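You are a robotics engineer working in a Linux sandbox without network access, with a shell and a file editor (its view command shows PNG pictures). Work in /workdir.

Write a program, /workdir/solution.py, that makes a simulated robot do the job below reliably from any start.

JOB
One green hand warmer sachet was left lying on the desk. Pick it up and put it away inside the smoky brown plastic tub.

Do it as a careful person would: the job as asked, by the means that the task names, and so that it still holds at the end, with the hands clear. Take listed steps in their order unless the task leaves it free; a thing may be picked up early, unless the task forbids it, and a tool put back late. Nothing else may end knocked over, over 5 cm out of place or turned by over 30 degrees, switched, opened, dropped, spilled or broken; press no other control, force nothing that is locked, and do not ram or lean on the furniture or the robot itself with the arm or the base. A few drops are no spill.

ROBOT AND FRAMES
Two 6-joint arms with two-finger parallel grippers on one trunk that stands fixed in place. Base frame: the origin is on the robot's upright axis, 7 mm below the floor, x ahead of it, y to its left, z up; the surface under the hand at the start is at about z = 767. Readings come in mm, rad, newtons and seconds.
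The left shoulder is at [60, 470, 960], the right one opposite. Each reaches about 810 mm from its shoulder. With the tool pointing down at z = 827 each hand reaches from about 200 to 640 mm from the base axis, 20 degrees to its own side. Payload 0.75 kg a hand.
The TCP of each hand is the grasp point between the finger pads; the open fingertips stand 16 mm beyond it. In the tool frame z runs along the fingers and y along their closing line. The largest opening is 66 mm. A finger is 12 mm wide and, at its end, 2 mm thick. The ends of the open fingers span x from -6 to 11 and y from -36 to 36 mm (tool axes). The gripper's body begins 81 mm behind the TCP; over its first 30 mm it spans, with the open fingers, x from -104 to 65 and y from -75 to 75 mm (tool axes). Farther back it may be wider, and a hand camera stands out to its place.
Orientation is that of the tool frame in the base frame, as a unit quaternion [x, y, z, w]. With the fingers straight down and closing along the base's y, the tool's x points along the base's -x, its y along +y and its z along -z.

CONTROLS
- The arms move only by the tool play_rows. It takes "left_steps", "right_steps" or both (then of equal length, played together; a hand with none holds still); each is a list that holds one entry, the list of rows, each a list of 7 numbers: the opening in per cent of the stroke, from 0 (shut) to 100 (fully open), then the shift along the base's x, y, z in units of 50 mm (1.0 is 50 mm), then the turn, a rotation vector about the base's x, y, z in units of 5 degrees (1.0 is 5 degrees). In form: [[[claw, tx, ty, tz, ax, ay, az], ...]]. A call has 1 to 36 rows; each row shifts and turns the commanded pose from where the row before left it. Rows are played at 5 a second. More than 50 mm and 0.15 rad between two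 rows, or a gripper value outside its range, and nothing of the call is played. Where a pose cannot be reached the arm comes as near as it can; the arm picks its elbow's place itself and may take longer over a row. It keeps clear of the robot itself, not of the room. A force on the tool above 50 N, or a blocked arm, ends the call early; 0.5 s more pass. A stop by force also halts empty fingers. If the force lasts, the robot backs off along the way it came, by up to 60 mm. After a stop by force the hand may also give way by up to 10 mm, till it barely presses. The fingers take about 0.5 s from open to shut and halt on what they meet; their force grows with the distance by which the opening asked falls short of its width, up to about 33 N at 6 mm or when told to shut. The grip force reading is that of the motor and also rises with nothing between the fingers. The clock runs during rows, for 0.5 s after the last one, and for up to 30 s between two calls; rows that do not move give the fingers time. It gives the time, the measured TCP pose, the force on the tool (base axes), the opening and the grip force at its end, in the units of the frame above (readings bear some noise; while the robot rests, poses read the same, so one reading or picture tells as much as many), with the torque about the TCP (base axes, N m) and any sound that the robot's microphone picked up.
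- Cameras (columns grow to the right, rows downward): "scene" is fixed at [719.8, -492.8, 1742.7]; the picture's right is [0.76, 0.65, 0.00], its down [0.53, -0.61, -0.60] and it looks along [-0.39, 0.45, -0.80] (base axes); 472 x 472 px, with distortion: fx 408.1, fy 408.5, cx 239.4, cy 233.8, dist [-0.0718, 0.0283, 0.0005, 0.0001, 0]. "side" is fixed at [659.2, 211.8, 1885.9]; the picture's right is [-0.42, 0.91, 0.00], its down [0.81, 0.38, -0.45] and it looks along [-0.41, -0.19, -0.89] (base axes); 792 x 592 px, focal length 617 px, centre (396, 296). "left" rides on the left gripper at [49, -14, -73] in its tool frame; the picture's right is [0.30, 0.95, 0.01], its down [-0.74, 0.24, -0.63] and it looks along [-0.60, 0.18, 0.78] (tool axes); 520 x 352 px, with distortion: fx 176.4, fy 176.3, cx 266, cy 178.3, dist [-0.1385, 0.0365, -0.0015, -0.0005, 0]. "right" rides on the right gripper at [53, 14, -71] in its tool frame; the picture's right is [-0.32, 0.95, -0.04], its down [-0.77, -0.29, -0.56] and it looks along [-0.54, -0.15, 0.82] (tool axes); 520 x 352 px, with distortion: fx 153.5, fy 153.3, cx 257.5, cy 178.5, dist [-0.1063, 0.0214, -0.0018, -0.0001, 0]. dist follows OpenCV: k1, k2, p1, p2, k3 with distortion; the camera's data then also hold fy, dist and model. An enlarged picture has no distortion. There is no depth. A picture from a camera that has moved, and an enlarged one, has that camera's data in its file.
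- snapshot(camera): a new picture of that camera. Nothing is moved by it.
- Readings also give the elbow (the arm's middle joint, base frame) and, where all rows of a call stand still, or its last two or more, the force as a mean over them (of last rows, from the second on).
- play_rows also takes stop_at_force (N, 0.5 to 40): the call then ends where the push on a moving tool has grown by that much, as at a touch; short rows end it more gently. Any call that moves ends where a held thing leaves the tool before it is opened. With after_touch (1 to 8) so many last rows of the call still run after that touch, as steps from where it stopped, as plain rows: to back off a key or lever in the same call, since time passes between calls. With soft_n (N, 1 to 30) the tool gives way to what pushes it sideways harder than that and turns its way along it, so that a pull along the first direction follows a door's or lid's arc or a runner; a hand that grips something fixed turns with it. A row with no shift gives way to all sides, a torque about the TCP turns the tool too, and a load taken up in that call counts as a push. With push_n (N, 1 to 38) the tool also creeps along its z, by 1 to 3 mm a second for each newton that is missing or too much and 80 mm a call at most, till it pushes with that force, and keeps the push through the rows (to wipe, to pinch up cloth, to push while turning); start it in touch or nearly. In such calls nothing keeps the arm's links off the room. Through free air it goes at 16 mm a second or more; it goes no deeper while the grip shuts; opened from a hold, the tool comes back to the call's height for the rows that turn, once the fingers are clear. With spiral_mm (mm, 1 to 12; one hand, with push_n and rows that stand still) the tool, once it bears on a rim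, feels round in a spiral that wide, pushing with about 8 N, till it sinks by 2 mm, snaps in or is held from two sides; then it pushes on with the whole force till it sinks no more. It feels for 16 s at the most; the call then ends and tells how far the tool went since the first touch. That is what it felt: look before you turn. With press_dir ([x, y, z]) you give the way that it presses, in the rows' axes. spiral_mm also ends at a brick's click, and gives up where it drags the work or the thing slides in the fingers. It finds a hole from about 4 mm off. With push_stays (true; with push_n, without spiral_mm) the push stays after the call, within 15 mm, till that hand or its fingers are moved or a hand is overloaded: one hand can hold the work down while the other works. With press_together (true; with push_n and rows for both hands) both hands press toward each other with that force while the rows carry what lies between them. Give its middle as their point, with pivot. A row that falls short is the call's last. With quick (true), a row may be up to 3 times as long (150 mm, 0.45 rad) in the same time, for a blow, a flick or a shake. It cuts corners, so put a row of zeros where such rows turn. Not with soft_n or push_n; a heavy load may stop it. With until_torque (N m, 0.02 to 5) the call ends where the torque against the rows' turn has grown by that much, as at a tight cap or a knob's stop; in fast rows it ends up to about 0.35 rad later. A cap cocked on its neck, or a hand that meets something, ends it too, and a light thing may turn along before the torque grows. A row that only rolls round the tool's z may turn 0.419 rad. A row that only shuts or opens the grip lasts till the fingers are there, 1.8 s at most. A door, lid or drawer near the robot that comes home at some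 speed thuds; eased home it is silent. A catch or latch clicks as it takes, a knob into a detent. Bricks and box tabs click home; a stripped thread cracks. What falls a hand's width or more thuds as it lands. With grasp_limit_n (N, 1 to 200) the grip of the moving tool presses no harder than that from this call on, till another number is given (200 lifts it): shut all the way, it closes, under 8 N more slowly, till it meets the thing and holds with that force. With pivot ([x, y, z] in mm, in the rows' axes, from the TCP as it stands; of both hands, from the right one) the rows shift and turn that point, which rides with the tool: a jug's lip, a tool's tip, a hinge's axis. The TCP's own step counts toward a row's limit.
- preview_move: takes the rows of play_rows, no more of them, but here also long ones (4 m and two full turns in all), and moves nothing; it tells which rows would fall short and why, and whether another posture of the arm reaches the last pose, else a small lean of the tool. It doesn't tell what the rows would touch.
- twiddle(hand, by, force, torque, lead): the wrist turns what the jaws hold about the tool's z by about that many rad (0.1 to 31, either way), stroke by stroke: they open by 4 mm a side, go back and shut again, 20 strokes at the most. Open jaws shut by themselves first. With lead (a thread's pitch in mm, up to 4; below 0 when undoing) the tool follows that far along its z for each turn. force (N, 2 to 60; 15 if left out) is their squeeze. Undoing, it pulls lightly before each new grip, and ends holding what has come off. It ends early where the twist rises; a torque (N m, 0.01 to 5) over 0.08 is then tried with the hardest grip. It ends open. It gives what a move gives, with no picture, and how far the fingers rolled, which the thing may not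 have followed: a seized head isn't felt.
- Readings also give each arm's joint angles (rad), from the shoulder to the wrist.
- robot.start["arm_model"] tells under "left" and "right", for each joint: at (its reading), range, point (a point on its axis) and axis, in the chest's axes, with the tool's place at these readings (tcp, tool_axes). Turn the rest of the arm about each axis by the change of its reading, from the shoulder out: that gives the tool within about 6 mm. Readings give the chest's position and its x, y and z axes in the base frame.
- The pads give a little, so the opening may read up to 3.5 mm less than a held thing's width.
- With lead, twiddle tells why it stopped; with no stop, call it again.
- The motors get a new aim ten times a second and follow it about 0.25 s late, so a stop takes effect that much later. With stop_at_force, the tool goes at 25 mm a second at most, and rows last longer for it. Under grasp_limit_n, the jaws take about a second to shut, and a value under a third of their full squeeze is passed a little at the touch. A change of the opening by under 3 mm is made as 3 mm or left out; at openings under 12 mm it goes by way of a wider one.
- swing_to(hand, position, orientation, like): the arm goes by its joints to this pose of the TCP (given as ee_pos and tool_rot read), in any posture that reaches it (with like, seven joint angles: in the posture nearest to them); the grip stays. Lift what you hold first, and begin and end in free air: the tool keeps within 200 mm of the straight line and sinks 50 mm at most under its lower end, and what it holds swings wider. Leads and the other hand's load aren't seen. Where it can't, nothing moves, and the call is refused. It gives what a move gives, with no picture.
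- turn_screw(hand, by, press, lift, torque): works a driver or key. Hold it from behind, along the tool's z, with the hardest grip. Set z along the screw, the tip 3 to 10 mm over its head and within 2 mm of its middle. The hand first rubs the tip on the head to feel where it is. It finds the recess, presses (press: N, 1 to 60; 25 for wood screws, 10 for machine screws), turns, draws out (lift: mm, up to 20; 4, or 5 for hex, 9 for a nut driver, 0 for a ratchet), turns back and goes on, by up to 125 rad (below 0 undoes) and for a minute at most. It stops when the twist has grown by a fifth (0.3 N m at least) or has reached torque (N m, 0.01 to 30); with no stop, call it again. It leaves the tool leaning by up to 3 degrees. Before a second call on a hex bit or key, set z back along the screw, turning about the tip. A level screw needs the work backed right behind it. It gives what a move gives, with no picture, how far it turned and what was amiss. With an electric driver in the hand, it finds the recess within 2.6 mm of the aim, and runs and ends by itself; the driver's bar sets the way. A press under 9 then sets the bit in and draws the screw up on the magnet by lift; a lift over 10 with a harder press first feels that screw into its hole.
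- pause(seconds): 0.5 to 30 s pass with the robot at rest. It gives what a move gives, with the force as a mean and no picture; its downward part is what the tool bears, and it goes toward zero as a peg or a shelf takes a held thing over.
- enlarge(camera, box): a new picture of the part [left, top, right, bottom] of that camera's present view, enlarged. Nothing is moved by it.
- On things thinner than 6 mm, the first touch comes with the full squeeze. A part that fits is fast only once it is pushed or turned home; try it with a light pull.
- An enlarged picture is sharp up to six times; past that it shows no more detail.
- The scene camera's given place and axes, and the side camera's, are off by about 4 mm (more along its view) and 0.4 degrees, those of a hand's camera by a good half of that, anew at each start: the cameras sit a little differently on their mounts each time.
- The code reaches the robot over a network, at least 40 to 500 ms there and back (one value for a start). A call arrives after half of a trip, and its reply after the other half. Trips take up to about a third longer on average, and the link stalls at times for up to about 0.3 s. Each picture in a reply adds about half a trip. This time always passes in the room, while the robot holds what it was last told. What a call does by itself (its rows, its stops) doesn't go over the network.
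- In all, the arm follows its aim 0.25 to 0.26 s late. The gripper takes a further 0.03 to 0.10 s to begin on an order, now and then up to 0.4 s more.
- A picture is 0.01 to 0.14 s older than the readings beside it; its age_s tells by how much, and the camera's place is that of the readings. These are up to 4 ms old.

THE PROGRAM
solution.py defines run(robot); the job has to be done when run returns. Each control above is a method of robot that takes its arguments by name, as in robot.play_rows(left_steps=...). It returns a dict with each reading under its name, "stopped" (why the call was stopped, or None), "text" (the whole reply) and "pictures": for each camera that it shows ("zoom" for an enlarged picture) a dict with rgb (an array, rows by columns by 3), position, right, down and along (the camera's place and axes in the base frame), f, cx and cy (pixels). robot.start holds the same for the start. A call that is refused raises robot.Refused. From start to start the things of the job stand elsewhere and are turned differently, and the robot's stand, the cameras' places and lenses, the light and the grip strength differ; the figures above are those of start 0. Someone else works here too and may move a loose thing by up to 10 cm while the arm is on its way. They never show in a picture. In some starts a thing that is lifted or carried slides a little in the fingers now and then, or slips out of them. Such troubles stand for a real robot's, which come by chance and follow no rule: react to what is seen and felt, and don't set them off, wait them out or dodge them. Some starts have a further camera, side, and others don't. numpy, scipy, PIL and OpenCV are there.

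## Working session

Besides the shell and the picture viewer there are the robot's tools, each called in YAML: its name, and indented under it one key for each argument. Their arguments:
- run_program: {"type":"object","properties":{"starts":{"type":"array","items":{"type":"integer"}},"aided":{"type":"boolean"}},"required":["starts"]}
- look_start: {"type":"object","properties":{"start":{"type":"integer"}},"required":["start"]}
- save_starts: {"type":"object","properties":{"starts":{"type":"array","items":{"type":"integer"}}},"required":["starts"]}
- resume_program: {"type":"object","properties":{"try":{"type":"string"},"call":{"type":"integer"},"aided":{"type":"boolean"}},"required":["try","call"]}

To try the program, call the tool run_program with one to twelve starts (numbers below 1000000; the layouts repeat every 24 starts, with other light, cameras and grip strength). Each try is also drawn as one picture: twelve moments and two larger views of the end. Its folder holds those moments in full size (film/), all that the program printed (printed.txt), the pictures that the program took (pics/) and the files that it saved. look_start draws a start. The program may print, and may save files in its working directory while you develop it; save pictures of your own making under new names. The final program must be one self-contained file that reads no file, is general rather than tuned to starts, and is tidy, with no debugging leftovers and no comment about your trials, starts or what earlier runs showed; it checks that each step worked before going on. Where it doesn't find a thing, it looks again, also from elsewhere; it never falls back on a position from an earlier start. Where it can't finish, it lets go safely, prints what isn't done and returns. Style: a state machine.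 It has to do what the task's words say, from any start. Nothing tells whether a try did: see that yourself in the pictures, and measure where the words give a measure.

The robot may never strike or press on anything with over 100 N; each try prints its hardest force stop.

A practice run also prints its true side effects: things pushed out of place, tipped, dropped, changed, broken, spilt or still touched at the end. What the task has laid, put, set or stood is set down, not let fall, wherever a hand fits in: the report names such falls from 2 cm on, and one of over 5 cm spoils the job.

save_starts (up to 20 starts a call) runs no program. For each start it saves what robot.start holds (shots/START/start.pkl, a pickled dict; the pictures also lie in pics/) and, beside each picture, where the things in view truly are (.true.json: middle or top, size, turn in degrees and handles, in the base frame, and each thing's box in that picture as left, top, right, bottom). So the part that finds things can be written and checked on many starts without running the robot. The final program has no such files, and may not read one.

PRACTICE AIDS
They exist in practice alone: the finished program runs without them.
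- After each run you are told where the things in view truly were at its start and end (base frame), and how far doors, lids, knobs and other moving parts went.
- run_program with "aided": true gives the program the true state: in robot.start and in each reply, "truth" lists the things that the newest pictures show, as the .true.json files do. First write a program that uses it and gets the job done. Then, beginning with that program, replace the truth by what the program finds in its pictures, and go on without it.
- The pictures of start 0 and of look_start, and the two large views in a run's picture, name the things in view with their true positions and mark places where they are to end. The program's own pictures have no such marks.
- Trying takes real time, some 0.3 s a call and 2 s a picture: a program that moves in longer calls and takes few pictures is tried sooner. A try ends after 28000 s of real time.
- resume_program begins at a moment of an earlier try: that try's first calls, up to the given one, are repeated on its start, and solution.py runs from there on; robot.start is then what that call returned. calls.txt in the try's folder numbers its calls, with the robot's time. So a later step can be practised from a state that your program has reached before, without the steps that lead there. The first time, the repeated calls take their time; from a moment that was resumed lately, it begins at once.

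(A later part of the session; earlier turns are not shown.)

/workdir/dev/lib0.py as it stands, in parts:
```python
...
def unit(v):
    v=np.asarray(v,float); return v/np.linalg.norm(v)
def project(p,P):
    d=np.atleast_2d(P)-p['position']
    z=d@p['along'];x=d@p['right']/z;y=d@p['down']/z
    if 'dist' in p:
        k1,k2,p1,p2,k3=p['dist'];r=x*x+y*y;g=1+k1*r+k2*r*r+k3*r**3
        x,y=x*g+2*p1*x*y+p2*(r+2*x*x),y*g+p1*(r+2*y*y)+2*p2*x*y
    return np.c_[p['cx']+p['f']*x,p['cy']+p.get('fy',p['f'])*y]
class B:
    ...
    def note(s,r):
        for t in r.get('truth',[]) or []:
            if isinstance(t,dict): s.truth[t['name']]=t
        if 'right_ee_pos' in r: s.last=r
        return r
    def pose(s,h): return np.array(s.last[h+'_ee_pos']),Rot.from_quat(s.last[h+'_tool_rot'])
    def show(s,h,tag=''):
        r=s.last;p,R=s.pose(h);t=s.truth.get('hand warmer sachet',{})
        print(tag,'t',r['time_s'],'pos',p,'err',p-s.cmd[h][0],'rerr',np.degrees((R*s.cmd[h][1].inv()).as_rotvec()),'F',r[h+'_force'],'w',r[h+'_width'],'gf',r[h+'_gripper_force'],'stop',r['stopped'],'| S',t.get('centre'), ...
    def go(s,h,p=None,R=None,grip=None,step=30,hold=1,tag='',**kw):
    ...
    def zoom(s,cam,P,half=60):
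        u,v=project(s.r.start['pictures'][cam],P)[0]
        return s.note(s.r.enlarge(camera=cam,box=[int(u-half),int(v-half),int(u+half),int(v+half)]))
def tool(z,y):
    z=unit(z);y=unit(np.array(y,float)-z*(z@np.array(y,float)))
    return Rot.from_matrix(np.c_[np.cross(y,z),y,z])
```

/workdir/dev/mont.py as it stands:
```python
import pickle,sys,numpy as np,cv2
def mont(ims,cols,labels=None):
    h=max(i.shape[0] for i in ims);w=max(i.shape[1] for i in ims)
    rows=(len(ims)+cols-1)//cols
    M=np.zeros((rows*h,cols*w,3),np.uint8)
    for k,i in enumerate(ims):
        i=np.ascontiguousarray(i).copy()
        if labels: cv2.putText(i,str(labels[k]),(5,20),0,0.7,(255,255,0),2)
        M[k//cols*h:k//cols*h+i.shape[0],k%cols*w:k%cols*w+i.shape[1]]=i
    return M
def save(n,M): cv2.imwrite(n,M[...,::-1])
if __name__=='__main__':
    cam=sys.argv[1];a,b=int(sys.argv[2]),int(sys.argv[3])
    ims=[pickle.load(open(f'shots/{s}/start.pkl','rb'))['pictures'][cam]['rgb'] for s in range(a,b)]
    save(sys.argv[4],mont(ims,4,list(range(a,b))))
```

View /workdir/runs/003_start0/film.png

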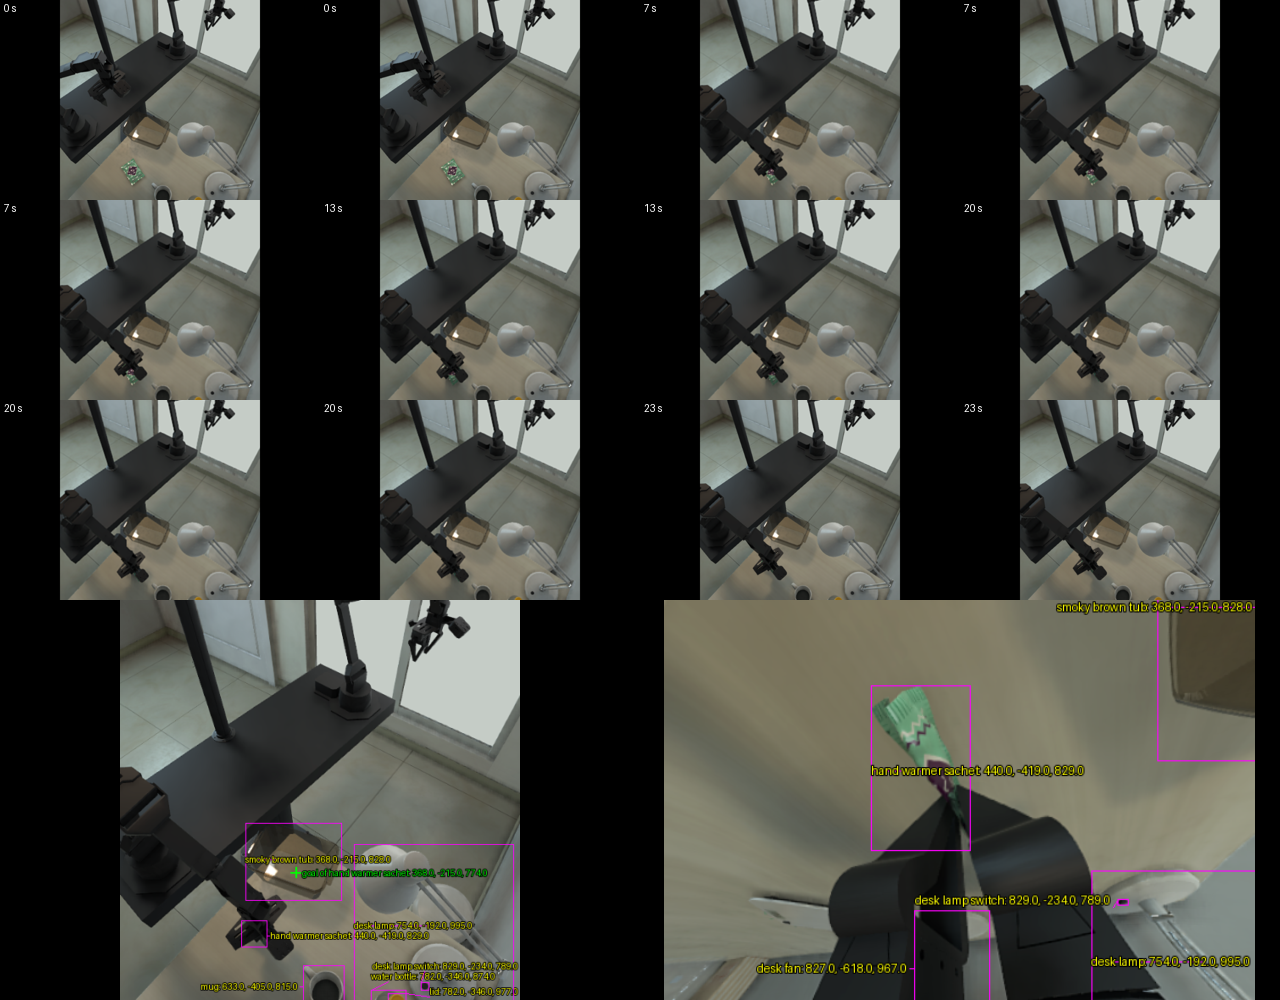

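```bash
cd /workdir; cat > dev/mr.py <<'E'
import sys,glob,os; sys.path.insert(0,'/workdir/dev')
from mont import *
cols=int(sys.argv[1]);H=int(sys.argv[2]);fs=[f for a in sys.argv[3:] for f in sorted(glob.glob(a))]
ims=[cv2.imread(f)[...,::-1] for f in fs]
ims=[cv2.resize(i,None,fx=H/i.shape[0],fy=H/i.shape[0],interpolation=cv2.INTER_AREA) for i in ims]
save('/workdir/dev/m.png',mont(ims,cols,[f.split('/')[1].split('start')[-1]+':'+os.path.basename(f)[:-4] for f in fs]))
E
python3 dev/mr.py 5 320 'runs/003_start0/pics/*zoom.png'; cat runs/003_start0/pics/001_zoom.json; python3 -c "
import cv2;print(cv2.imread('runs/003_start0/pics/001_zoom.png').shape,cv2.imread('runs/003_start0/pics/015_zoom.png').shape)"
```

```text
{"position": [659.2, 211.8, 1885.9], "right": [-0.4215, 0.9068, 0.0], "down": [0.8106, 0.3767, -0.4483], "along": [-0.4065, -0.1889, -0.8939], "f": 3652.5, "cx": 1858.2, "cy": 23.7, "age_s": 0.116}(592, 792, 3) (472, 472, 3)
```

View /workdir/dev/m.png

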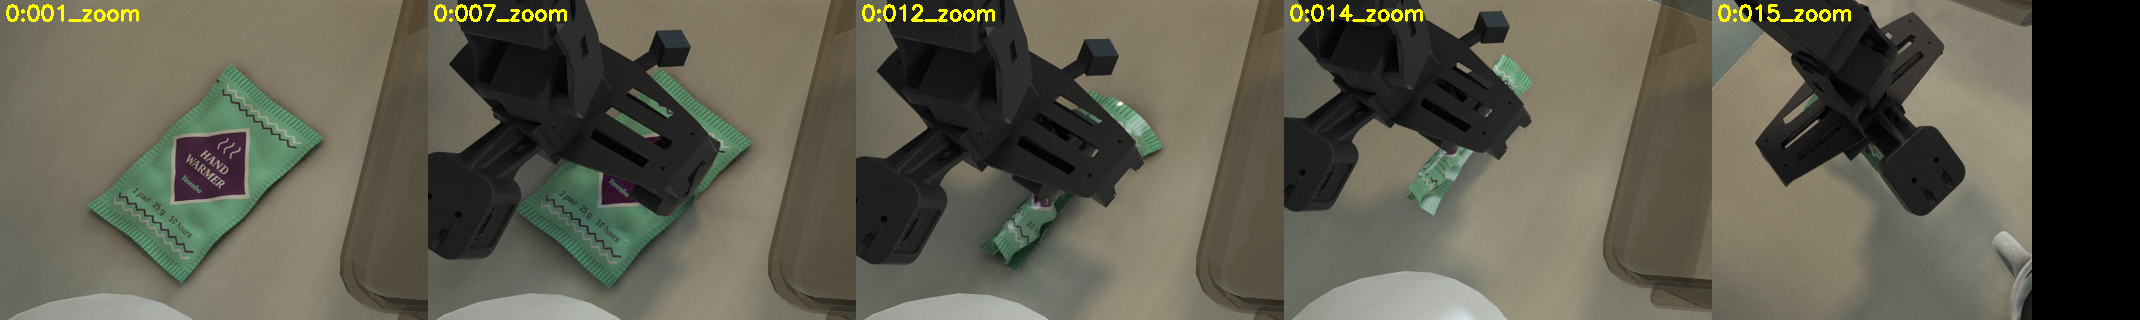

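```bash
cd /workdir; cat dev/lib0.py - > solution.py <<'E'
V={(446,-417):('short',40,20,70),(648,-113):('long',22,32,70),(579,-206):('long',45,25,70),(615,-165):('rad',0,25,60),(569,-98):('short',40,30,90),(609,-107):('long',55,30,90)}
def run(robot):
    b=B(robot);h='right'
    t=b.truth['hand warmer sachet'];c=np.array(t['centre']);a=np.radians(t['yaw']);desk=t['foot_top_z'][0]
    mode,off,tilt,rel=V[(int(c[0]),int(c[1]))];print(mode,off,tilt,rel)
    rad=unit((c-[60,-470,0])*[1,1,0]);tan=np.cross([0,0,1],rad)
    sh=np.array([np.cos(a),np.sin(a),0]);lo=np.cross([0,0,1],sh)
    y={'short':sh,'long':lo,'rad':tan}[mode];y=y*np.sign(y@tan);out=np.cross(y,[0,0,1])
    th=np.radians(tilt);z=out*np.sin(th)-np.array([0,0,np.cos(th)])
    R=tool(z,y)
    g=c+(out*off if mode=='short' else -y*off)-16*z
    r=b.go(h,g+[0,0,170],R,tag='above')
    b.note(robot.snapshot(camera=h))
    r=b.go(h,g+[0,0,30],R,tag='low')
    b.note(robot.snapshot(camera=h))
    r=b.go(h,g+[0,0,-25],R,tag='touch',step=4,stop_at_force=8)
    b.note(robot.snapshot(camera=h))
    try: r=b.go(h,tag='pinch',grip=0,hold=6,push_n=8,press_dir=[0,0,-1])
    except robot.Refused as e:
        print(e); r=b.go(h,tag='pinch',grip=0,hold=6,push_n=8)
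    b.note(robot.snapshot(camera=h))
    p=b.cmd[h][0].copy()
    r=b.go(h,p+[0,0,170],tag='lift',step=10)
    b.note(robot.snapshot(camera=h));b.zoom('scene',b.pose(h)[0],70);b.show(h,'hang')
    r=b.go(h,b.cmd[h][0]+[0,0,desk+rel-b.pose(h)[0][2]],tag='down',step=10)
    r=b.go(h,tag='open',grip=100,hold=5)
    b.note(robot.snapshot(camera=h));b.show(h,'end')
E
```

```text
(no output)
```

run_program:
  starts: [0,16,19,5,8,21]
  aided: true

```text
start 0: the program ran to its end; ended at 27 s after 14 calls; force stops 0; side effects: none; picture: runs/004_start0/film.png
truly, at the start (base frame, mm): hand warmer sachet middle [446.0, -417.0, 771.0], turned 78.0 degrees; smoky brown tub middle [368.0, -215.0, 828.0], turned -160.0 degrees
truly, at the end (base frame, mm): hand warmer sachet middle [477.0, -403.0, 774.0]; smoky brown tub middle [368.0, -215.0, 828.0], turned -160.0 degrees; mug middle [633.0, -405.0, 815.0], turned 175.0 degrees; side unit top drawer middle [485.0, -360.0, 626.0], slid to 0.0 (shut 0.0, open 360.0); water bottle middle [782.0, -346.0, 874.0], turned -47.0 degrees; lid middle [782.0, -346.0, 977.0], turned -47.0 degrees; desk fan speed dial middle [757.0, -623.0, 814.0], turned to 0.0 degrees (shut 0.0, open 120.0); desk lamp middle [754.0, -192.0, 995.0], turned -86.0 degrees; desk lamp switch middle [829.0, -234.0, 789.0], slid to -0.0 (shut 0.0, open 2.0); desk fan middle [827.0, -618.0, 967.0], turned -86.0 degrees; desk fan vanes middle [785.0, -621.0, 1032.0], turned to 0.0 degrees (shut 0.0, open 180.0); side unit middle drawer middle [457.0, -362.0, 435.0], slid to 27.5 (shut 0.0, open 360.0)
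truly, parts that move: side unit top drawer slides from 0 (shut) to 360 (open) mm: 0 at the start, 0 to 0 on the way, 0 at the end; desk fan vanes turns from 0 (shut) to 180 (open) degrees: 0 at the start, 0 to 0 on the way, 0 at the end; desk fan speed dial turns from 0 (shut) to 120 (open) degrees: 0 at the start, 0 to 0 on the way, 0 at the end; desk lamp switch slides from 0 (shut) to 2 (open) mm: -0 at the start, -0 to -0 on the way, -0 at the end; side unit middle drawer slides from 0 (shut) to 360 (open) mm: 27.5 at the start, 27.5 to 27.5 on the way, 27.5 at the end
short 40 20 70
above t 3.1 pos [ 477.7 -422.4  958.4] err [-2.1  1.8  2.4] rerr [ 0.2 -0.4  0.6] F [1.8, 1.1, 7.5] w 66.0 gf 0.1 stop None | S [446.0, -417.0, 771.0] [82.0, 118.0, 7.0] 78.0 0 [767.0, 774.0]
low t 5.6 pos [ 478.3 -423.8  818. ] err [-1.5  0.4  2. ] rerr [ 0.2 -0.4  0.5] F [2.0, 1.4, 5.6] w 66.0 gf 0.1 stop None | S [446.0, -417.0, 771.0] [82.0, 118.0, 7.0] 78.0 0 [767.0, 774.0]
touch t 9.0 pos [ 478.1 -424.7  784.3] err [-1.7 -0.5 23.3] rerr [ 0.3 -0.6  0.4] F [-3.8, -0.8, 2.6] w 65.7 gf 0.1 stop stopped in row 12 (right hand): the force on the tool changed by as much as was asked; the commanded pose now lies on the row's line, as far along as the tool got | S [446.0, -417.0, 771.0] None None None None
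pinch t 16.2 pos [ 484.2 -426.8  784.2] err [ 6.1 -2.1 -0.1] rerr [-0.  -1.4 -0.1] F [-2.8, -3.0, 14.4] w 1.9 gf 10.2 stop None | S [454.0, -407.0, 775.0] None None None None
lift t 20.8 pos [ 477.7 -425.6  930.8] err [ -6.5   1.2 -23.4] rerr [-0.3  3.  -0.1] F [-0.3, -0.8, -9.1] w 1.9 gf 10.5 stop None | S [452.0, -410.0, 912.0] None None None None
hang t 20.8 pos [ 477.7 -425.6  930.8] err [ -6.5   1.2 -23.4] rerr [-0.3  3.  -0.1] F [-0.3, -0.8, -9.1] w 1.9 gf 10.5 stop None | S [452.0, -410.0, 912.0] None None None None
down t 24.4 pos [ 481.6 -424.6  854. ] err [-2.6  2.2 -6.4] rerr [0.1 0.8 0.1] F [2.9, 0.0, 6.1] w 1.9 gf 10.3 stop None | S [456.0, -407.0, 834.0] None None None None
open t 26.7 pos [ 481.3 -425.   852.9] err [-2.9  1.8 -7.5] rerr [ 0.1  0.7 -0.1] F [0.8, -1.1, 5.1] w 65.7 gf 0.1 stop None | S [477.0, -403.0, 774.0] None None None None
end t 26.7 pos [ 481.3 -425.   852.9] err [-2.9  1.8 -7.5] rerr [ 0.1  0.7 -0.1] F [0.8, -1.1, 5.1] w 65.7 gf 0.1 stop None | S [477.0, -403.0, 774.0] None None None None

start 16: the program ran to its end; ended at 21 s after 14 calls; force stops 0; side effects: none; picture: runs/004_start16/film.png
truly, at the start (base frame, mm): hand warmer sachet middle [648.0, -113.0, 754.0], turned 29.0 degrees; smoky brown tub middle [471.0, 46.0, 812.0], turned 57.0 degrees
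truly, at the end (base frame, mm): hand warmer sachet middle [665.0, -154.0, 759.0]; smoky brown tub middle [471.0, 46.0, 812.0], turned 57.0 degrees; mug middle [691.0, 67.0, 798.0], turned -71.0 degrees; side unit top drawer middle [584.0, 19.0, 610.0], slid to 0.0 (shut 0.0, open 360.0); water bottle middle [757.0, 183.0, 857.0], turned -98.0 degrees; lid middle [757.0, 183.0, 961.0], turned -98.0 degrees; desk fan speed dial middle [961.0, 32.0, 798.0], turned to 0.0 degrees (shut 0.0, open 120.0); desk fan vanes middle [980.0, 54.0, 1016.0], turned to 0.0 degrees (shut 0.0, open 180.0); desk fan middle [1006.0, 86.0, 950.0], turned -40.0 degrees
truly, parts that move: side unit top drawer slides from 0 (shut) to 360 (open) mm: 0 at the start, 0 to 0 on the way, 0 at the end; desk fan speed dial turns from 0 (shut) to 120 (open) degrees: 0 at the start, 0 to 0 on the way, 0 at the end; desk fan vanes turns from 0 (shut) to 180 (open) degrees: 0 at the start, 0 to 0 on the way, 0 at the end; side unit middle drawer slides from 0 (shut) to 360 (open) mm: 0 at the start, 0 to 0 on the way, 0 at the end
long 22 32 70
above t 3.2 pos [ 644.7 -138.3  934.5] err [-6.6 -1.9 -3.1] rerr [0.4 1.4 0.4] F [-28.3, -15.4, -3.7] w 66.0 gf 0.1 stop None | S [648.0, -113.0, 754.0] [82.0, 118.0, 7.0] 29.0 0 [751.0, 758.0]
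low t 5.0 pos [ 648.4 -138.6  800.7] err [-2.9 -2.2  3.1] rerr [0.8 0.7 0.5] F [0.3, 0.4, 5.8] w 66.0 gf 0.0 stop None | S [648.0, -113.0, 754.0] [82.0, 118.0, 7.0] 29.0 0 [751.0, 758.0]
touch t 8.1 pos [ 649.7 -137.9  766.6] err [-1.6 -1.5 24. ] rerr [1.1 0.1 0.6] F [3.4, 3.1, 1.4] w 66.0 gf 0.0 stop stopped in row 12 (right hand): the force on the tool changed by as much as was asked; the commanded pose now lies on the row's line, as far along as the tool got | S [648.0, -112.0, 755.0] None None None None
pinch t 12.2 pos [ 656.8 -133.7  766.4] err [ 7.1  4.2 -0.2] rerr [ 1.1 -2.  -0.3] F [-17.5, -8.8, 12.4] w 1.5 gf 20.0 stop None | S [662.0, -121.0, 758.0] None None None None
lift t 16.4 pos [ 649.8 -136.3  884.5] err [ -7.   -2.6 -51.9] rerr [-2.3  4.1  0.3] F [-4.2, -2.0, -9.3] w 1.8 gf 20.1 stop None | S [656.0, -146.0, 862.0] None None None None
hang t 16.4 pos [ 649.8 -136.3  884.5] err [ -7.   -2.6 -51.9] rerr [-2.3  4.1  0.3] F [-4.2, -2.0, -9.3] w 1.8 gf 20.1 stop None | S [658.0, -145.0, 863.0] None None None None
down t 18.8 pos [ 653.  -135.4  857.9] err [ -3.8  -1.7 -15. ] rerr [-0.9  1.3  0.1] F [6.9, 4.6, 5.5] w 1.2 gf 20.5 stop None | S [662.0, -144.0, 835.0] None None None None
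open t 21.3 pos [ 653.3 -135.5  857. ] err [ -3.5  -1.8 -15.9] rerr [-1.   1.2  0.1] F [17.0, 10.0, 1.5] w 65.4 gf 0.0 stop None | S [665.0, -154.0, 759.0] None None None None
end t 21.3 pos [ 653.3 -135.5  857. ] err [ -3.5  -1.8 -15.9] rerr [-1.   1.2  0.1] F [17.0, 10.0, 1.5] w 65.4 gf 0.0 stop None | S [665.0, -154.0, 759.0] None None None None

start 19: the program ran to its end; ended at 27 s after 14 calls; force stops 0; side effects: none; picture: runs/004_start19/film.png
truly, at the start (base frame, mm): hand warmer sachet middle [579.0, -206.0, 762.0], turned -87.0 degrees; smoky brown tub middle [443.0, 48.0, 820.0], turned -139.0 degrees
truly, at the end (base frame, mm): hand warmer sachet middle [617.0, -166.0, 765.0]; smoky brown tub middle [443.0, 48.0, 820.0], turned -139.0 degrees; side unit top drawer middle [617.0, -12.0, 618.0], slid to 0.0 (shut 0.0, open 360.0); mug middle [758.0, 68.0, 806.0], turned -70.0 degrees; desk fan speed dial middle [992.0, -60.0, 806.0], turned to 0.0 degrees (shut 0.0, open 120.0)
truly, parts that move: side unit top drawer slides from 0 (shut) to 360 (open) mm: 0 at the start, 0 to 0 on the way, 0 at the end; desk fan speed dial turns from 0 (shut) to 120 (open) degrees: 0 at the start, 0 to 0 on the way, 0 at the end; desk fan vanes turns from 0 (shut) to 180 (open) degrees: 0 at the start, 0 to 0 on the way, 0 at the end; side unit middle drawer slides from 0 (shut) to 360 (open) mm: 0 at the start, 0 to 0 on the way, 0 at the end
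long 45 25 70
above t 3.5 pos [ 604.5 -208.4  946.5] err [-19.8   2.   -0. ] rerr [-1.2  3.2 -4.7] F [-7.0, -1.9, 0.0] w 66.0 gf 0.0 stop None | S [579.0, -206.0, 762.0] [82.0, 118.0, 7.0] -87.0 0 [759.0, 766.0]
low t 6.1 pos [ 604.6 -211.   815.4] err [-19.7  -0.6   8.9] rerr [-0.9  2.3 -4.5] F [6.5, 1.7, 5.4] w 66.0 gf 0.0 stop None | S [579.0, -206.0, 762.0] [82.0, 118.0, 7.0] -87.0 0 [759.0, 766.0]
touch t 10.0 pos [ 604.7 -210.8  775.2] err [-19.6  -0.4  23.7] rerr [-0.7  2.1 -4.5] F [-7.4, -2.9, 1.2] w 65.7 gf 0.1 stop stopped in row 13 (right hand): the force on the tool changed by as much as was asked; the commanded pose now lies on the row's line, as far along as the tool got | S [579.0, -206.0, 763.0] None None None None
pinch t 15.3 pos [ 608.8 -206.   774.7] err [ 4.1  4.8 -0.5] rerr [ 1.2 -1.4  0.1] F [-12.1, -3.3, 12.0] w 1.5 gf 32.8 stop None | S [590.0, -196.0, 768.0] None None None None
lift t 20.2 pos [ 606.5 -209.2  904. ] err [ -2.3  -3.2 -40.7] rerr [-1.9  3.4 -0.2] F [-4.2, -0.7, -8.2] w 1.1 gf 32.9 stop None | S [597.0, -203.0, 876.0] None None None None
hang t 20.2 pos [ 606.5 -209.2  904. ] err [ -2.3  -3.2 -40.7] rerr [-1.9  3.4 -0.2] F [-4.2, -0.7, -8.2] w 1.1 gf 32.9 stop None | S [597.0, -203.0, 876.0] None None None None
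down t 23.9 pos [ 606.3 -211.1  845.5] err [ -2.5  -5.1 -24.2] rerr [-1.6  1.9 -0.1] F [20.9, 6.5, 1.2] w 1.3 gf 33.1 stop None | S [597.0, -199.0, 820.0] None None None None
open t 26.3 pos [ 605.9 -210.8  845.1] err [ -2.9  -4.8 -24.6] rerr [-1.6  2.   0.1] F [20.4, 7.0, 1.8] w 66.0 gf 0.1 stop None | S [617.0, -166.0, 765.0] None None None None
end t 26.3 pos [ 605.9 -210.8  845.1] err [ -2.9  -4.8 -24.6] rerr [-1.6  2.   0.1] F [20.4, 7.0, 1.8] w 66.0 gf 0.1 stop None | S [617.0, -166.0, 765.0] None None None None

start 5: the program ran to its end; ended at 25 s after 14 calls; force stops 0; side effects: warmer was dropped, not set down; hand warmer sachet was let fall 7 cm into its place; picture: runs/004_start5/film.png
truly, at the start (base frame, mm): hand warmer sachet middle [615.0, -165.0, 772.0], turned -166.0 degrees; smoky brown tub middle [418.0, -29.0, 830.0], turned -134.0 degrees
truly, at the end (base frame, mm): hand warmer sachet middle [647.0, -186.0, 775.0]; smoky brown tub middle [418.0, -29.0, 830.0], turned -134.0 degrees; mug middle [699.0, -1.0, 816.0], turned -135.0 degrees; side unit top drawer middle [586.0, -54.0, 628.0], slid to 0.0 (shut 0.0, open 360.0); water bottle middle [844.0, 84.0, 875.0], turned -19.0 degrees; lid middle [844.0, 84.0, 979.0], turned -19.0 degrees; desk fan speed dial middle [962.0, -93.0, 816.0], turned to 0.0 degrees (shut 0.0, open 120.0); desk fan middle [1014.0, -46.0, 968.0], turned -48.0 degrees; desk fan vanes middle [983.0, -73.0, 1034.0], turned to 0.0 degrees (shut 0.0, open 180.0); side unit middle drawer middle [585.0, -54.0, 437.0], slid to 0.0 (shut 0.0, open 360.0)
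truly, parts that move: side unit top drawer slides from 0 (shut) to 360 (open) mm: 0 at the start, 0 to 0 on the way, 0 at the end; desk fan speed dial turns from 0 (shut) to 120 (open) degrees: 0 at the start, 0 to 0 on the way, 0 at the end; desk fan vanes turns from 0 (shut) to 180 (open) degrees: 0 at the start, 0 to 0 on the way, 0 at the end; side unit middle drawer slides from 0 (shut) to 360 (open) mm: 0 at the start, 0 to 0 on the way, 0 at the end; desk lamp switch slides from 0 (shut) to 2 (open) mm: -0 at the start, -0 to -0 on the way, -0 at the end
rad 0 25 60
above t 2.8 pos [ 603.8 -167.8  952.2] err [-5.3  0.5 -4.3] rerr [0.1 0.8 0.4] F [-23.7, -11.4, -3.2] w 66.0 gf 0.2 stop None | S [615.0, -165.0, 772.0] [82.0, 118.0, 7.0] -166.0 0 [769.0, 776.0]
low t 5.0 pos [ 605.7 -167.5  819.1] err [-3.4  0.8  2.6] rerr [0.5 0.1 0.3] F [5.2, 3.0, 5.2] w 66.0 gf 0.1 stop None | S [615.0, -165.0, 772.0] [82.0, 118.0, 7.0] -166.0 0 [769.0, 776.0]
touch t 8.4 pos [ 607.8 -166.6  787.6] err [-1.3  1.7 26.1] rerr [ 1.  -0.3  0.1] F [2.3, 0.6, 1.3] w 66.0 gf 0.0 stop stopped in row 12 (right hand): the force on the tool changed by as much as was asked; the commanded pose now lies on the row's line, as far along as the tool got | S [617.0, -163.0, 773.0] None None None None
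pinch t 14.0 pos [ 613.4 -163.5  786.1] err [ 5.6  3.1 -1.5] rerr [ 0.7 -1.9  0.1] F [-8.4, -4.7, 11.7] w 0.9 gf 33.7 stop None | S [624.0, -157.0, 779.0] None None None None
lift t 18.6 pos [ 609.3 -166.   911.9] err [ -4.1  -2.5 -44.2] rerr [-2.   3.6  0. ] F [-4.1, -2.3, -8.8] w 0.9 gf 33.6 stop None | S [618.0, -158.0, 891.0] None None None None
hang t 18.6 pos [ 609.3 -166.   911.9] err [ -4.1  -2.5 -44.2] rerr [-2.   3.6  0. ] F [-4.1, -2.3, -8.8] w 0.9 gf 33.6 stop None | S [619.0, -159.0, 893.0] None None None None
down t 21.9 pos [ 611.5 -164.6  864.1] err [-1.9 -1.1 -9.1] rerr [-0.5  1.   0.1] F [5.8, 2.2, 5.9] w 0.9 gf 33.5 stop None | S [623.0, -158.0, 853.0] None None None None
open t 24.7 pos [ 610.4 -164.8  861.8] err [ -3.   -1.3 -11.4] rerr [-0.5  1.1  0.1] F [-8.8, -5.2, -2.0] w 65.7 gf 0.1 stop None | S [647.0, -186.0, 775.0] None None None None
end t 24.7 pos [ 610.4 -164.8  861.8] err [ -3.   -1.3 -11.4] rerr [-0.5  1.1  0.1] F [-8.8, -5.2, -2.0] w 65.7 gf 0.1 stop None | S [647.0, -186.0, 775.0] None None None None

start 8: the program ran to its end; ended at 22 s after 14 calls; force stops 0; side effects: none; picture: runs/004_start8/film.png
truly, at the start (base frame, mm): hand warmer sachet middle [569.0, -98.0, 757.0], turned 134.0 degrees; smoky brown tub middle [445.0, 32.0, 815.0], turned 29.0 degrees
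truly, at the end (base frame, mm): hand warmer sachet middle [564.0, -102.0, 758.0]; smoky brown tub middle [445.0, 32.0, 815.0], turned 29.0 degrees; mug middle [725.0, -73.0, 801.0], turned -128.0 degrees; water bottle middle [817.0, 83.0, 860.0], turned -61.0 degrees; lid middle [817.0, 83.0, 964.0], turned -61.0 degrees; desk lamp middle [722.0, 258.0, 982.0], turned -49.0 degrees; desk fan speed dial middle [987.0, -83.0, 801.0], turned to 0.0 degrees (shut 0.0, open 120.0); desk fan vanes middle [1008.0, -64.0, 1019.0], turned to 0.0 degrees (shut 0.0, open 180.0)
truly, parts that move: side unit top drawer slides from 0 (shut) to 360 (open) mm: 0 at the start, 0 to 0 on the way, 0 at the end; desk fan speed dial turns from 0 (shut) to 120 (open) degrees: 0 at the start, 0 to 0 on the way, 0 at the end; desk fan vanes turns from 0 (shut) to 180 (open) degrees: 0 at the start, 0 to 0 on the way, 0 at the end
short 40 30 90
above t 3.1 pos [586.  -77.7 936.3] err [-6.  -1.9 -4.6] rerr [0.1 1.4 0.5] F [-25.7, -17.7, -3.7] w 65.9 gf 0.1 stop None | S [569.0, -98.0, 757.0] [82.0, 118.0, 7.0] 134.0 0 [754.0, 761.0]
low t 5.6 pos [588.6 -76.9 801.3] err [-3.4 -1.1  0.4] rerr [0.6 0.6 0.6] F [6.6, 4.6, 4.5] w 65.9 gf 0.0 stop None | S [569.0, -98.0, 757.0] [82.0, 118.0, 7.0] 134.0 0 [754.0, 761.0]
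touch t 8.0 pos [586.8 -78.7 782.8] err [-5.2 -2.9 36.9] rerr [-0.   1.2  0.7] F [-1.6, -1.3, -3.2] w 65.9 gf 0.1 stop stopped in row 5 (right hand): the force on the tool changed by as much as was asked; the commanded pose now lies on the row's line, as far along as the tool got | S [569.0, -98.0, 757.0] [82.0, 118.0, 7.0] 134.0 0 [754.0, 761.0]
pinch t 11.0 pos [586.7 -78.9 773.9] err [-0.1 -0.2 -8.9] rerr [ 0.1  0.2 -0.1] F [-20.2, -14.5, 6.2] w 0.0 gf 21.3 stop None | S [569.0, -99.0, 758.0] None None None None
lift t 15.8 pos [588.7 -76.3 913.6] err [  2.    2.6 -30.3] rerr [-1.3  1.7  0.4] F [-5.4, -3.6, -8.1] w 0.0 gf 20.5 stop None | S [564.0, -102.0, 758.0] None None None None
hang t 15.8 pos [588.7 -76.3 913.6] err [  2.    2.6 -30.3] rerr [-1.3  1.7  0.4] F [-5.4, -3.6, -8.1] w 0.0 gf 20.5 stop None | S [564.0, -102.0, 758.0] None None None None
down t 19.2 pos [589.2 -76.9 870.3] err [ 2.5  2.  -4. ] rerr [ 0.  -0.1 -0. ] F [11.7, 8.8, 4.0] w 0.0 gf 20.4 stop None | S [564.0, -102.0, 758.0] None None None None
open t 21.8 pos [587.9 -76.6 866.7] err [ 1.2  2.3 -7.6] rerr [0.2 0.1 0.1] F [14.4, 10.8, 2.2] w 65.6 gf 0.0 stop None | S [564.0, -102.0, 758.0] None None None None
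end t 21.8 pos [587.9 -76.6 866.7] err [ 1.2  2.3 -7.6] rerr [0.2 0.1 0.1] F [14.4, 10.8, 2.2] w 65.6 gf 0.0 stop None | S [564.0, -102.0, 758.0] None None None None

start 21: the program ran to its end; ended at 26 s after 14 calls; force stops 0; side effects: none; picture: runs/004_start21/film.png
truly, at the start (base frame, mm): hand warmer sachet middle [609.0, -107.0, 773.0], turned 59.0 degrees; smoky brown tub middle [355.0, 100.0, 830.0], turned 42.0 degrees; mug middle [644.0, 114.0, 817.0], turned -122.0 degrees; lid middle [738.0, 292.0, 979.0], turned -100.0 degrees
truly, at the end (base frame, mm): hand warmer sachet middle [615.0, -164.0, 773.0]; smoky brown tub middle [355.0, 100.0, 830.0], turned 42.0 degrees; mug middle [644.0, 114.0, 817.0], turned -122.0 degrees; side unit top drawer middle [548.0, 80.0, 628.0], slid to 0.0 (shut 0.0, open 360.0); desk fan speed dial middle [925.0, 104.0, 817.0], turned to 0.0 degrees (shut 0.0, open 120.0); desk fan vanes middle [943.0, 127.0, 1034.0], turned to 0.0 degrees (shut 0.0, open 180.0); desk fan middle [969.0, 159.0, 969.0], turned -39.0 degrees; lid middle [738.0, 292.0, 979.0], turned -100.0 degrees
truly, parts that move: desk fan speed dial turns from 0 (shut) to 120 (open) degrees: 0 at the start, 0 to 0 on the way, 0 at the end; side unit top drawer slides from 0 (shut) to 360 (open) mm: 0 at the start, 0 to 0 on the way, 0 at the end; desk fan vanes turns from 0 (shut) to 180 (open) degrees: 0 at the start, 0 to 0 on the way, 0 at the end
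long 55 30 90
above t 5.5 pos [ 643.8 -152.4  948.1] err [ -8.2 -10.2  -8.8] rerr [-0.6  1.1 -1.3] F [2.9, 1.0, 1.2] w 65.9 gf 0.0 stop None | S [609.0, -107.0, 773.0] [82.0, 118.0, 7.0] 59.0 0 [769.0, 776.0]
low t 8.2 pos [ 642.5 -152.5  817.9] err [ -9.5 -10.3   1. ] rerr [-0.3  0.1 -1.4] F [6.2, 2.1, 5.7] w 65.9 gf 0.0 stop None | S [621.0, -157.0, 773.0] [82.0, 118.0, 7.0] 59.0 0 [769.0, 776.0]
touch t 11.0 pos [ 642.1 -153.1  796.6] err [ -9.9 -10.9  34.7] rerr [-0.3  0.2 -1.4] F [-16.1, -5.7, -1.4] w 65.9 gf 0.1 stop stopped in row 7 (right hand): the force on the tool changed by as much as was asked; the commanded pose now lies on the row's line, as far along as the tool got | S [622.0, -161.0, 773.0] [82.0, 118.0, 7.0] 59.0 0 [769.0, 776.0]
pinch t 14.2 pos [ 644.4 -150.9  790. ] err [ 2.3  2.2 -6.6] rerr [ 0.6 -1.   0.1] F [-3.5, -1.8, 6.3] w 0.0 gf 25.8 stop None | S [622.0, -161.0, 773.0] None None None None
lift t 19.2 pos [ 645.1 -150.1  938.4] err [  0.7   0.8 -21.6] rerr [-0.6  1.5  0.1] F [-14.5, -4.8, -5.1] w 0.0 gf 25.7 stop None | S [615.0, -164.0, 773.0] None None None None
hang t 19.2 pos [ 645.1 -150.1  938.4] err [  0.7   0.8 -21.6] rerr [-0.6  1.5  0.1] F [-14.5, -4.8, -5.1] w 0.0 gf 25.7 stop None | S [615.0, -164.0, 773.0] None None None None
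down t 23.1 pos [ 642.8 -151.8  859.3] err [ -1.6  -0.9 -21.3] rerr [-0.7  1.5 -0.1] F [28.1, 12.9, 0.6] w 0.0 gf 25.9 stop None | S [615.0, -164.0, 773.0] None None None None
open t 25.5 pos [ 642.9 -151.8  859.3] err [ -1.5  -0.9 -21.3] rerr [-0.7  1.5 -0.1] F [7.9, 4.5, -2.9] w 65.5 gf 0.0 stop None | S [615.0, -164.0, 773.0] None None None None
end t 25.5 pos [ 642.9 -151.8  859.3] err [ -1.5  -0.9 -21.3] rerr [-0.7  1.5 -0.1] F [7.9, 4.5, -2.9] w 65.5 gf 0.0 stop None | S [615.0, -164.0, 773.0] None None None None
```

```bash
cd /workdir; python3 dev/mr.py 7 200 'runs/004_start0/pics/0[0-9][1-9]*.png' >/dev/null; python3 - <<'E'
import glob,subprocess
fs=[f for s in (0,16,19,5,8,21) for f in sorted(glob.glob(f'runs/004_start{s}/pics/*.png')) if '000_' not in f]
fs=[f for k,f in enumerate(fs) if k%7!=1]
subprocess.run(['python3','dev/mr.py','6','230']+fs)
E
```

```text
(no output)
```

View /workdir/dev/m.png

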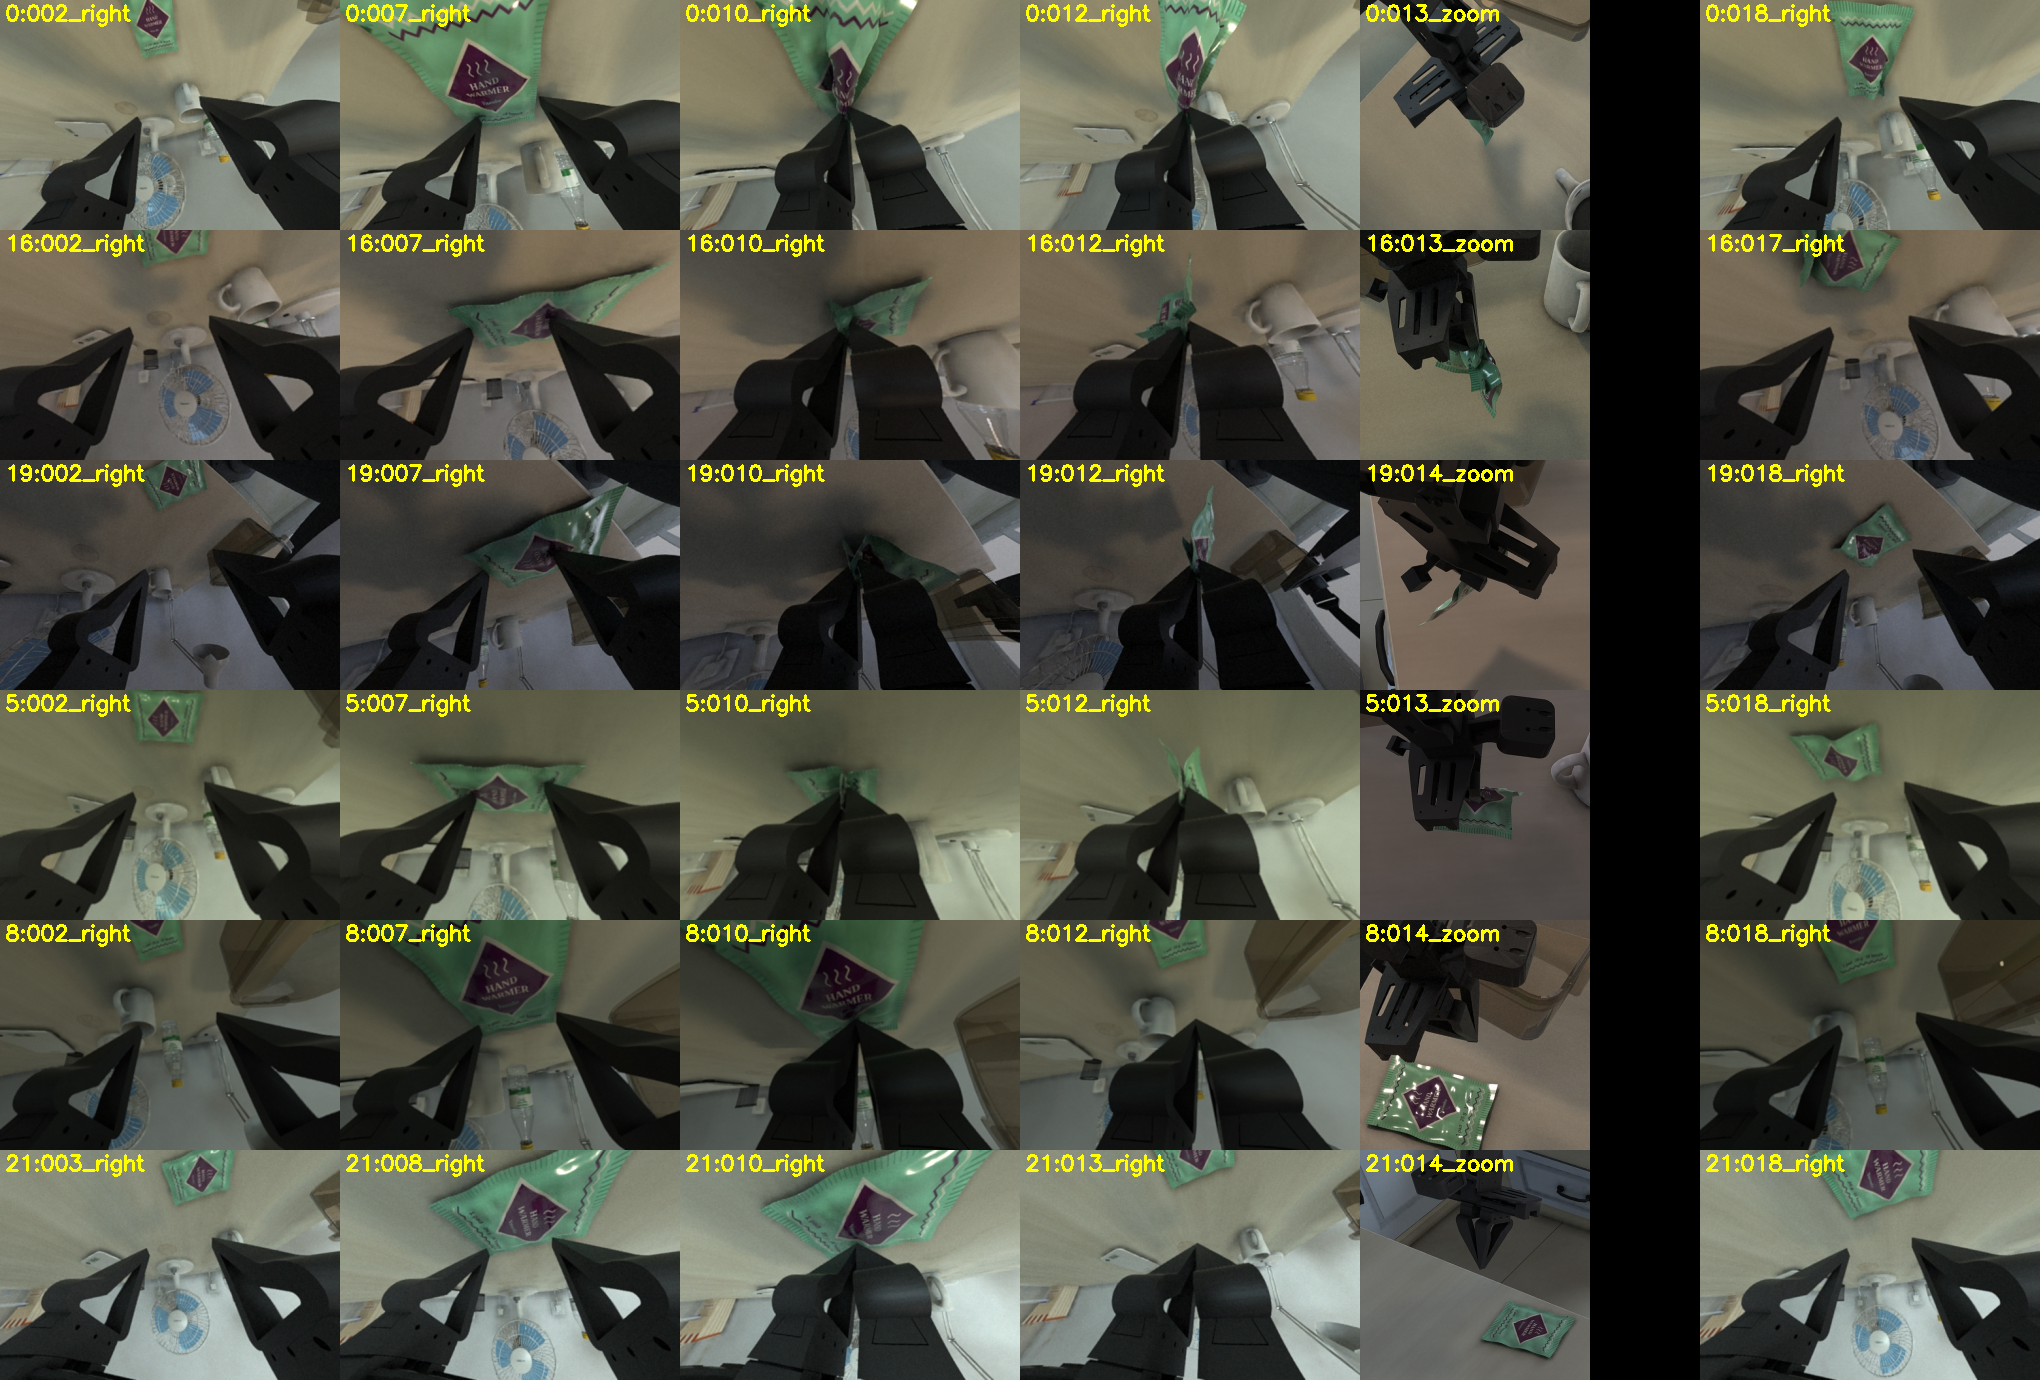

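```bash
cd /workdir; cat dev/lib0.py - > solution.py <<'E'
def run(robot):
    b=B(robot);h='right'
    cam=robot.start['pictures']['scene']['position']
    body=np.array([400,-470,1250.]);v=unit(cam-body);u=unit(np.cross([0,1,0],v));w=np.cross(v,u)
    out=[]
    tub=np.array(b.truth['smoky brown tub']['centre'])
    for R in (tool(u,v),tool(u,w),tool(u,-v),tool(v,w)):
        try: r=b.note(robot.swing_to(hand=h,position=list(body+R.apply([0,0,100])),orientation=list(R.as_quat())))
        except robot.Refused as e: print(e);continue
        z=b.zoom('scene',body,120)
        out.append((b.pose(h)[0],b.pose(h)[1].as_matrix(),z['pictures']['zoom']))
    T=[b.zoom('scene',tub,80)['pictures']['zoom'],b.zoom('side',tub,90)['pictures']['zoom']]
    pickle.dump((out,T),open('geo.pkl','wb'))
E
```

```text
(no output)
```

run_program:
  starts: [0]
  aided: true

```text
start 0: the program crashed; ended at 3 s after 2 calls; force stops 0; side effects: none; picture: runs/005_start0/film.png
truly, at the start (base frame, mm): hand warmer sachet middle [446.0, -417.0, 771.0], turned 78.0 degrees; smoky brown tub middle [368.0, -215.0, 828.0], turned -160.0 degrees
truly, at the end (base frame, mm): hand warmer sachet middle [446.0, -417.0, 771.0], turned 78.0 degrees; smoky brown tub middle [368.0, -215.0, 828.0], turned -160.0 degrees; desk fan vanes middle [785.0, -621.0, 1032.0], turned to 0.0 degrees (shut 0.0, open 180.0); lid middle [782.0, -346.0, 977.0], turned -47.0 degrees; mug middle [633.0, -405.0, 815.0], turned 175.0 degrees
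truly, parts that move: desk fan vanes turns from 0 (shut) to 180 (open) degrees: 0 at the start, 0 to 0 on the way, 0 at the end
Traceback (most recent call last):
  File "solution.py", line 52, in run
    z=b.zoom('scene',body,120)
  File "solution.py", line 39, in zoom
    return s.note(s.r.enlarge(camera=cam,box=[int(u-half),int(v-half),int(u+half),int(v+half)]))
                  ~~~~~~~~~~~^^^^^^^^^^^^^^^^^^^^^^^^^^^^^^^^^^^^^^^^^^^^^^^^^^^^^^^^^^^^^^^^^^
Refused: -52 is not a number from 0 to 472
```

```bash
cd /workdir; ls runs/005_start0; python3 - <<'E'
import sys,glob; sys.path.insert(0,'dev')
from lib0 import *; from mont import *
out,T=pickle.load(open(glob.glob('runs/005_start0/**/geo.pkl',recursive=True)[0],'rb'))
ims=[]
for (p,R,pic),(a,b,off) in zip(out,[(0,2,0),(1,2,0),(0,2,0),(0,1,-81)]):
    S=2.5
    U,V=np.meshgrid(np.arange(-140,140,1/S),np.arange(-240,40,1/S) if b==2 else np.arange(-140,140,1/S))
    P=p+U.reshape(-1,1)*R[:,a]+V.reshape(-1,1)*R[:,b]+off*R[:,2]
    uv=project(pic,P).astype(np.float32).reshape(*U.shape,2)
    im=cv2.remap(pic['rgb'],uv,None,cv2.INTER_LINEAR)
    im=(255*(im/255.)**.55).astype(np.uint8)
    for k in range(0,280,20):
        cv2.line(im,(int(k*S),0),(int(k*S),700),(0,200,255),1);cv2.line(im,(0,int(k*S)),(700,int(k*S)),(0,200,255),1)
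        cv2.putText(im,str(k-140),(int(k*S)+2,695),0,.4,(255,0,0));cv2.putText(im,str(int(k+V[0,0])),(2,int(k*S)+12),0,.4,(255,0,0))
    ims.append(im)
save('dev/m.png',mont(ims,2,['x-z','y-z','x-z','x-y']))
E
```

```text
calls.txt
film
film.png
pics
printed.txt
solution.pyTraceback (most recent call last):
  File "<stdin>", line 3, in <module>
IndexError: list index out of range
```

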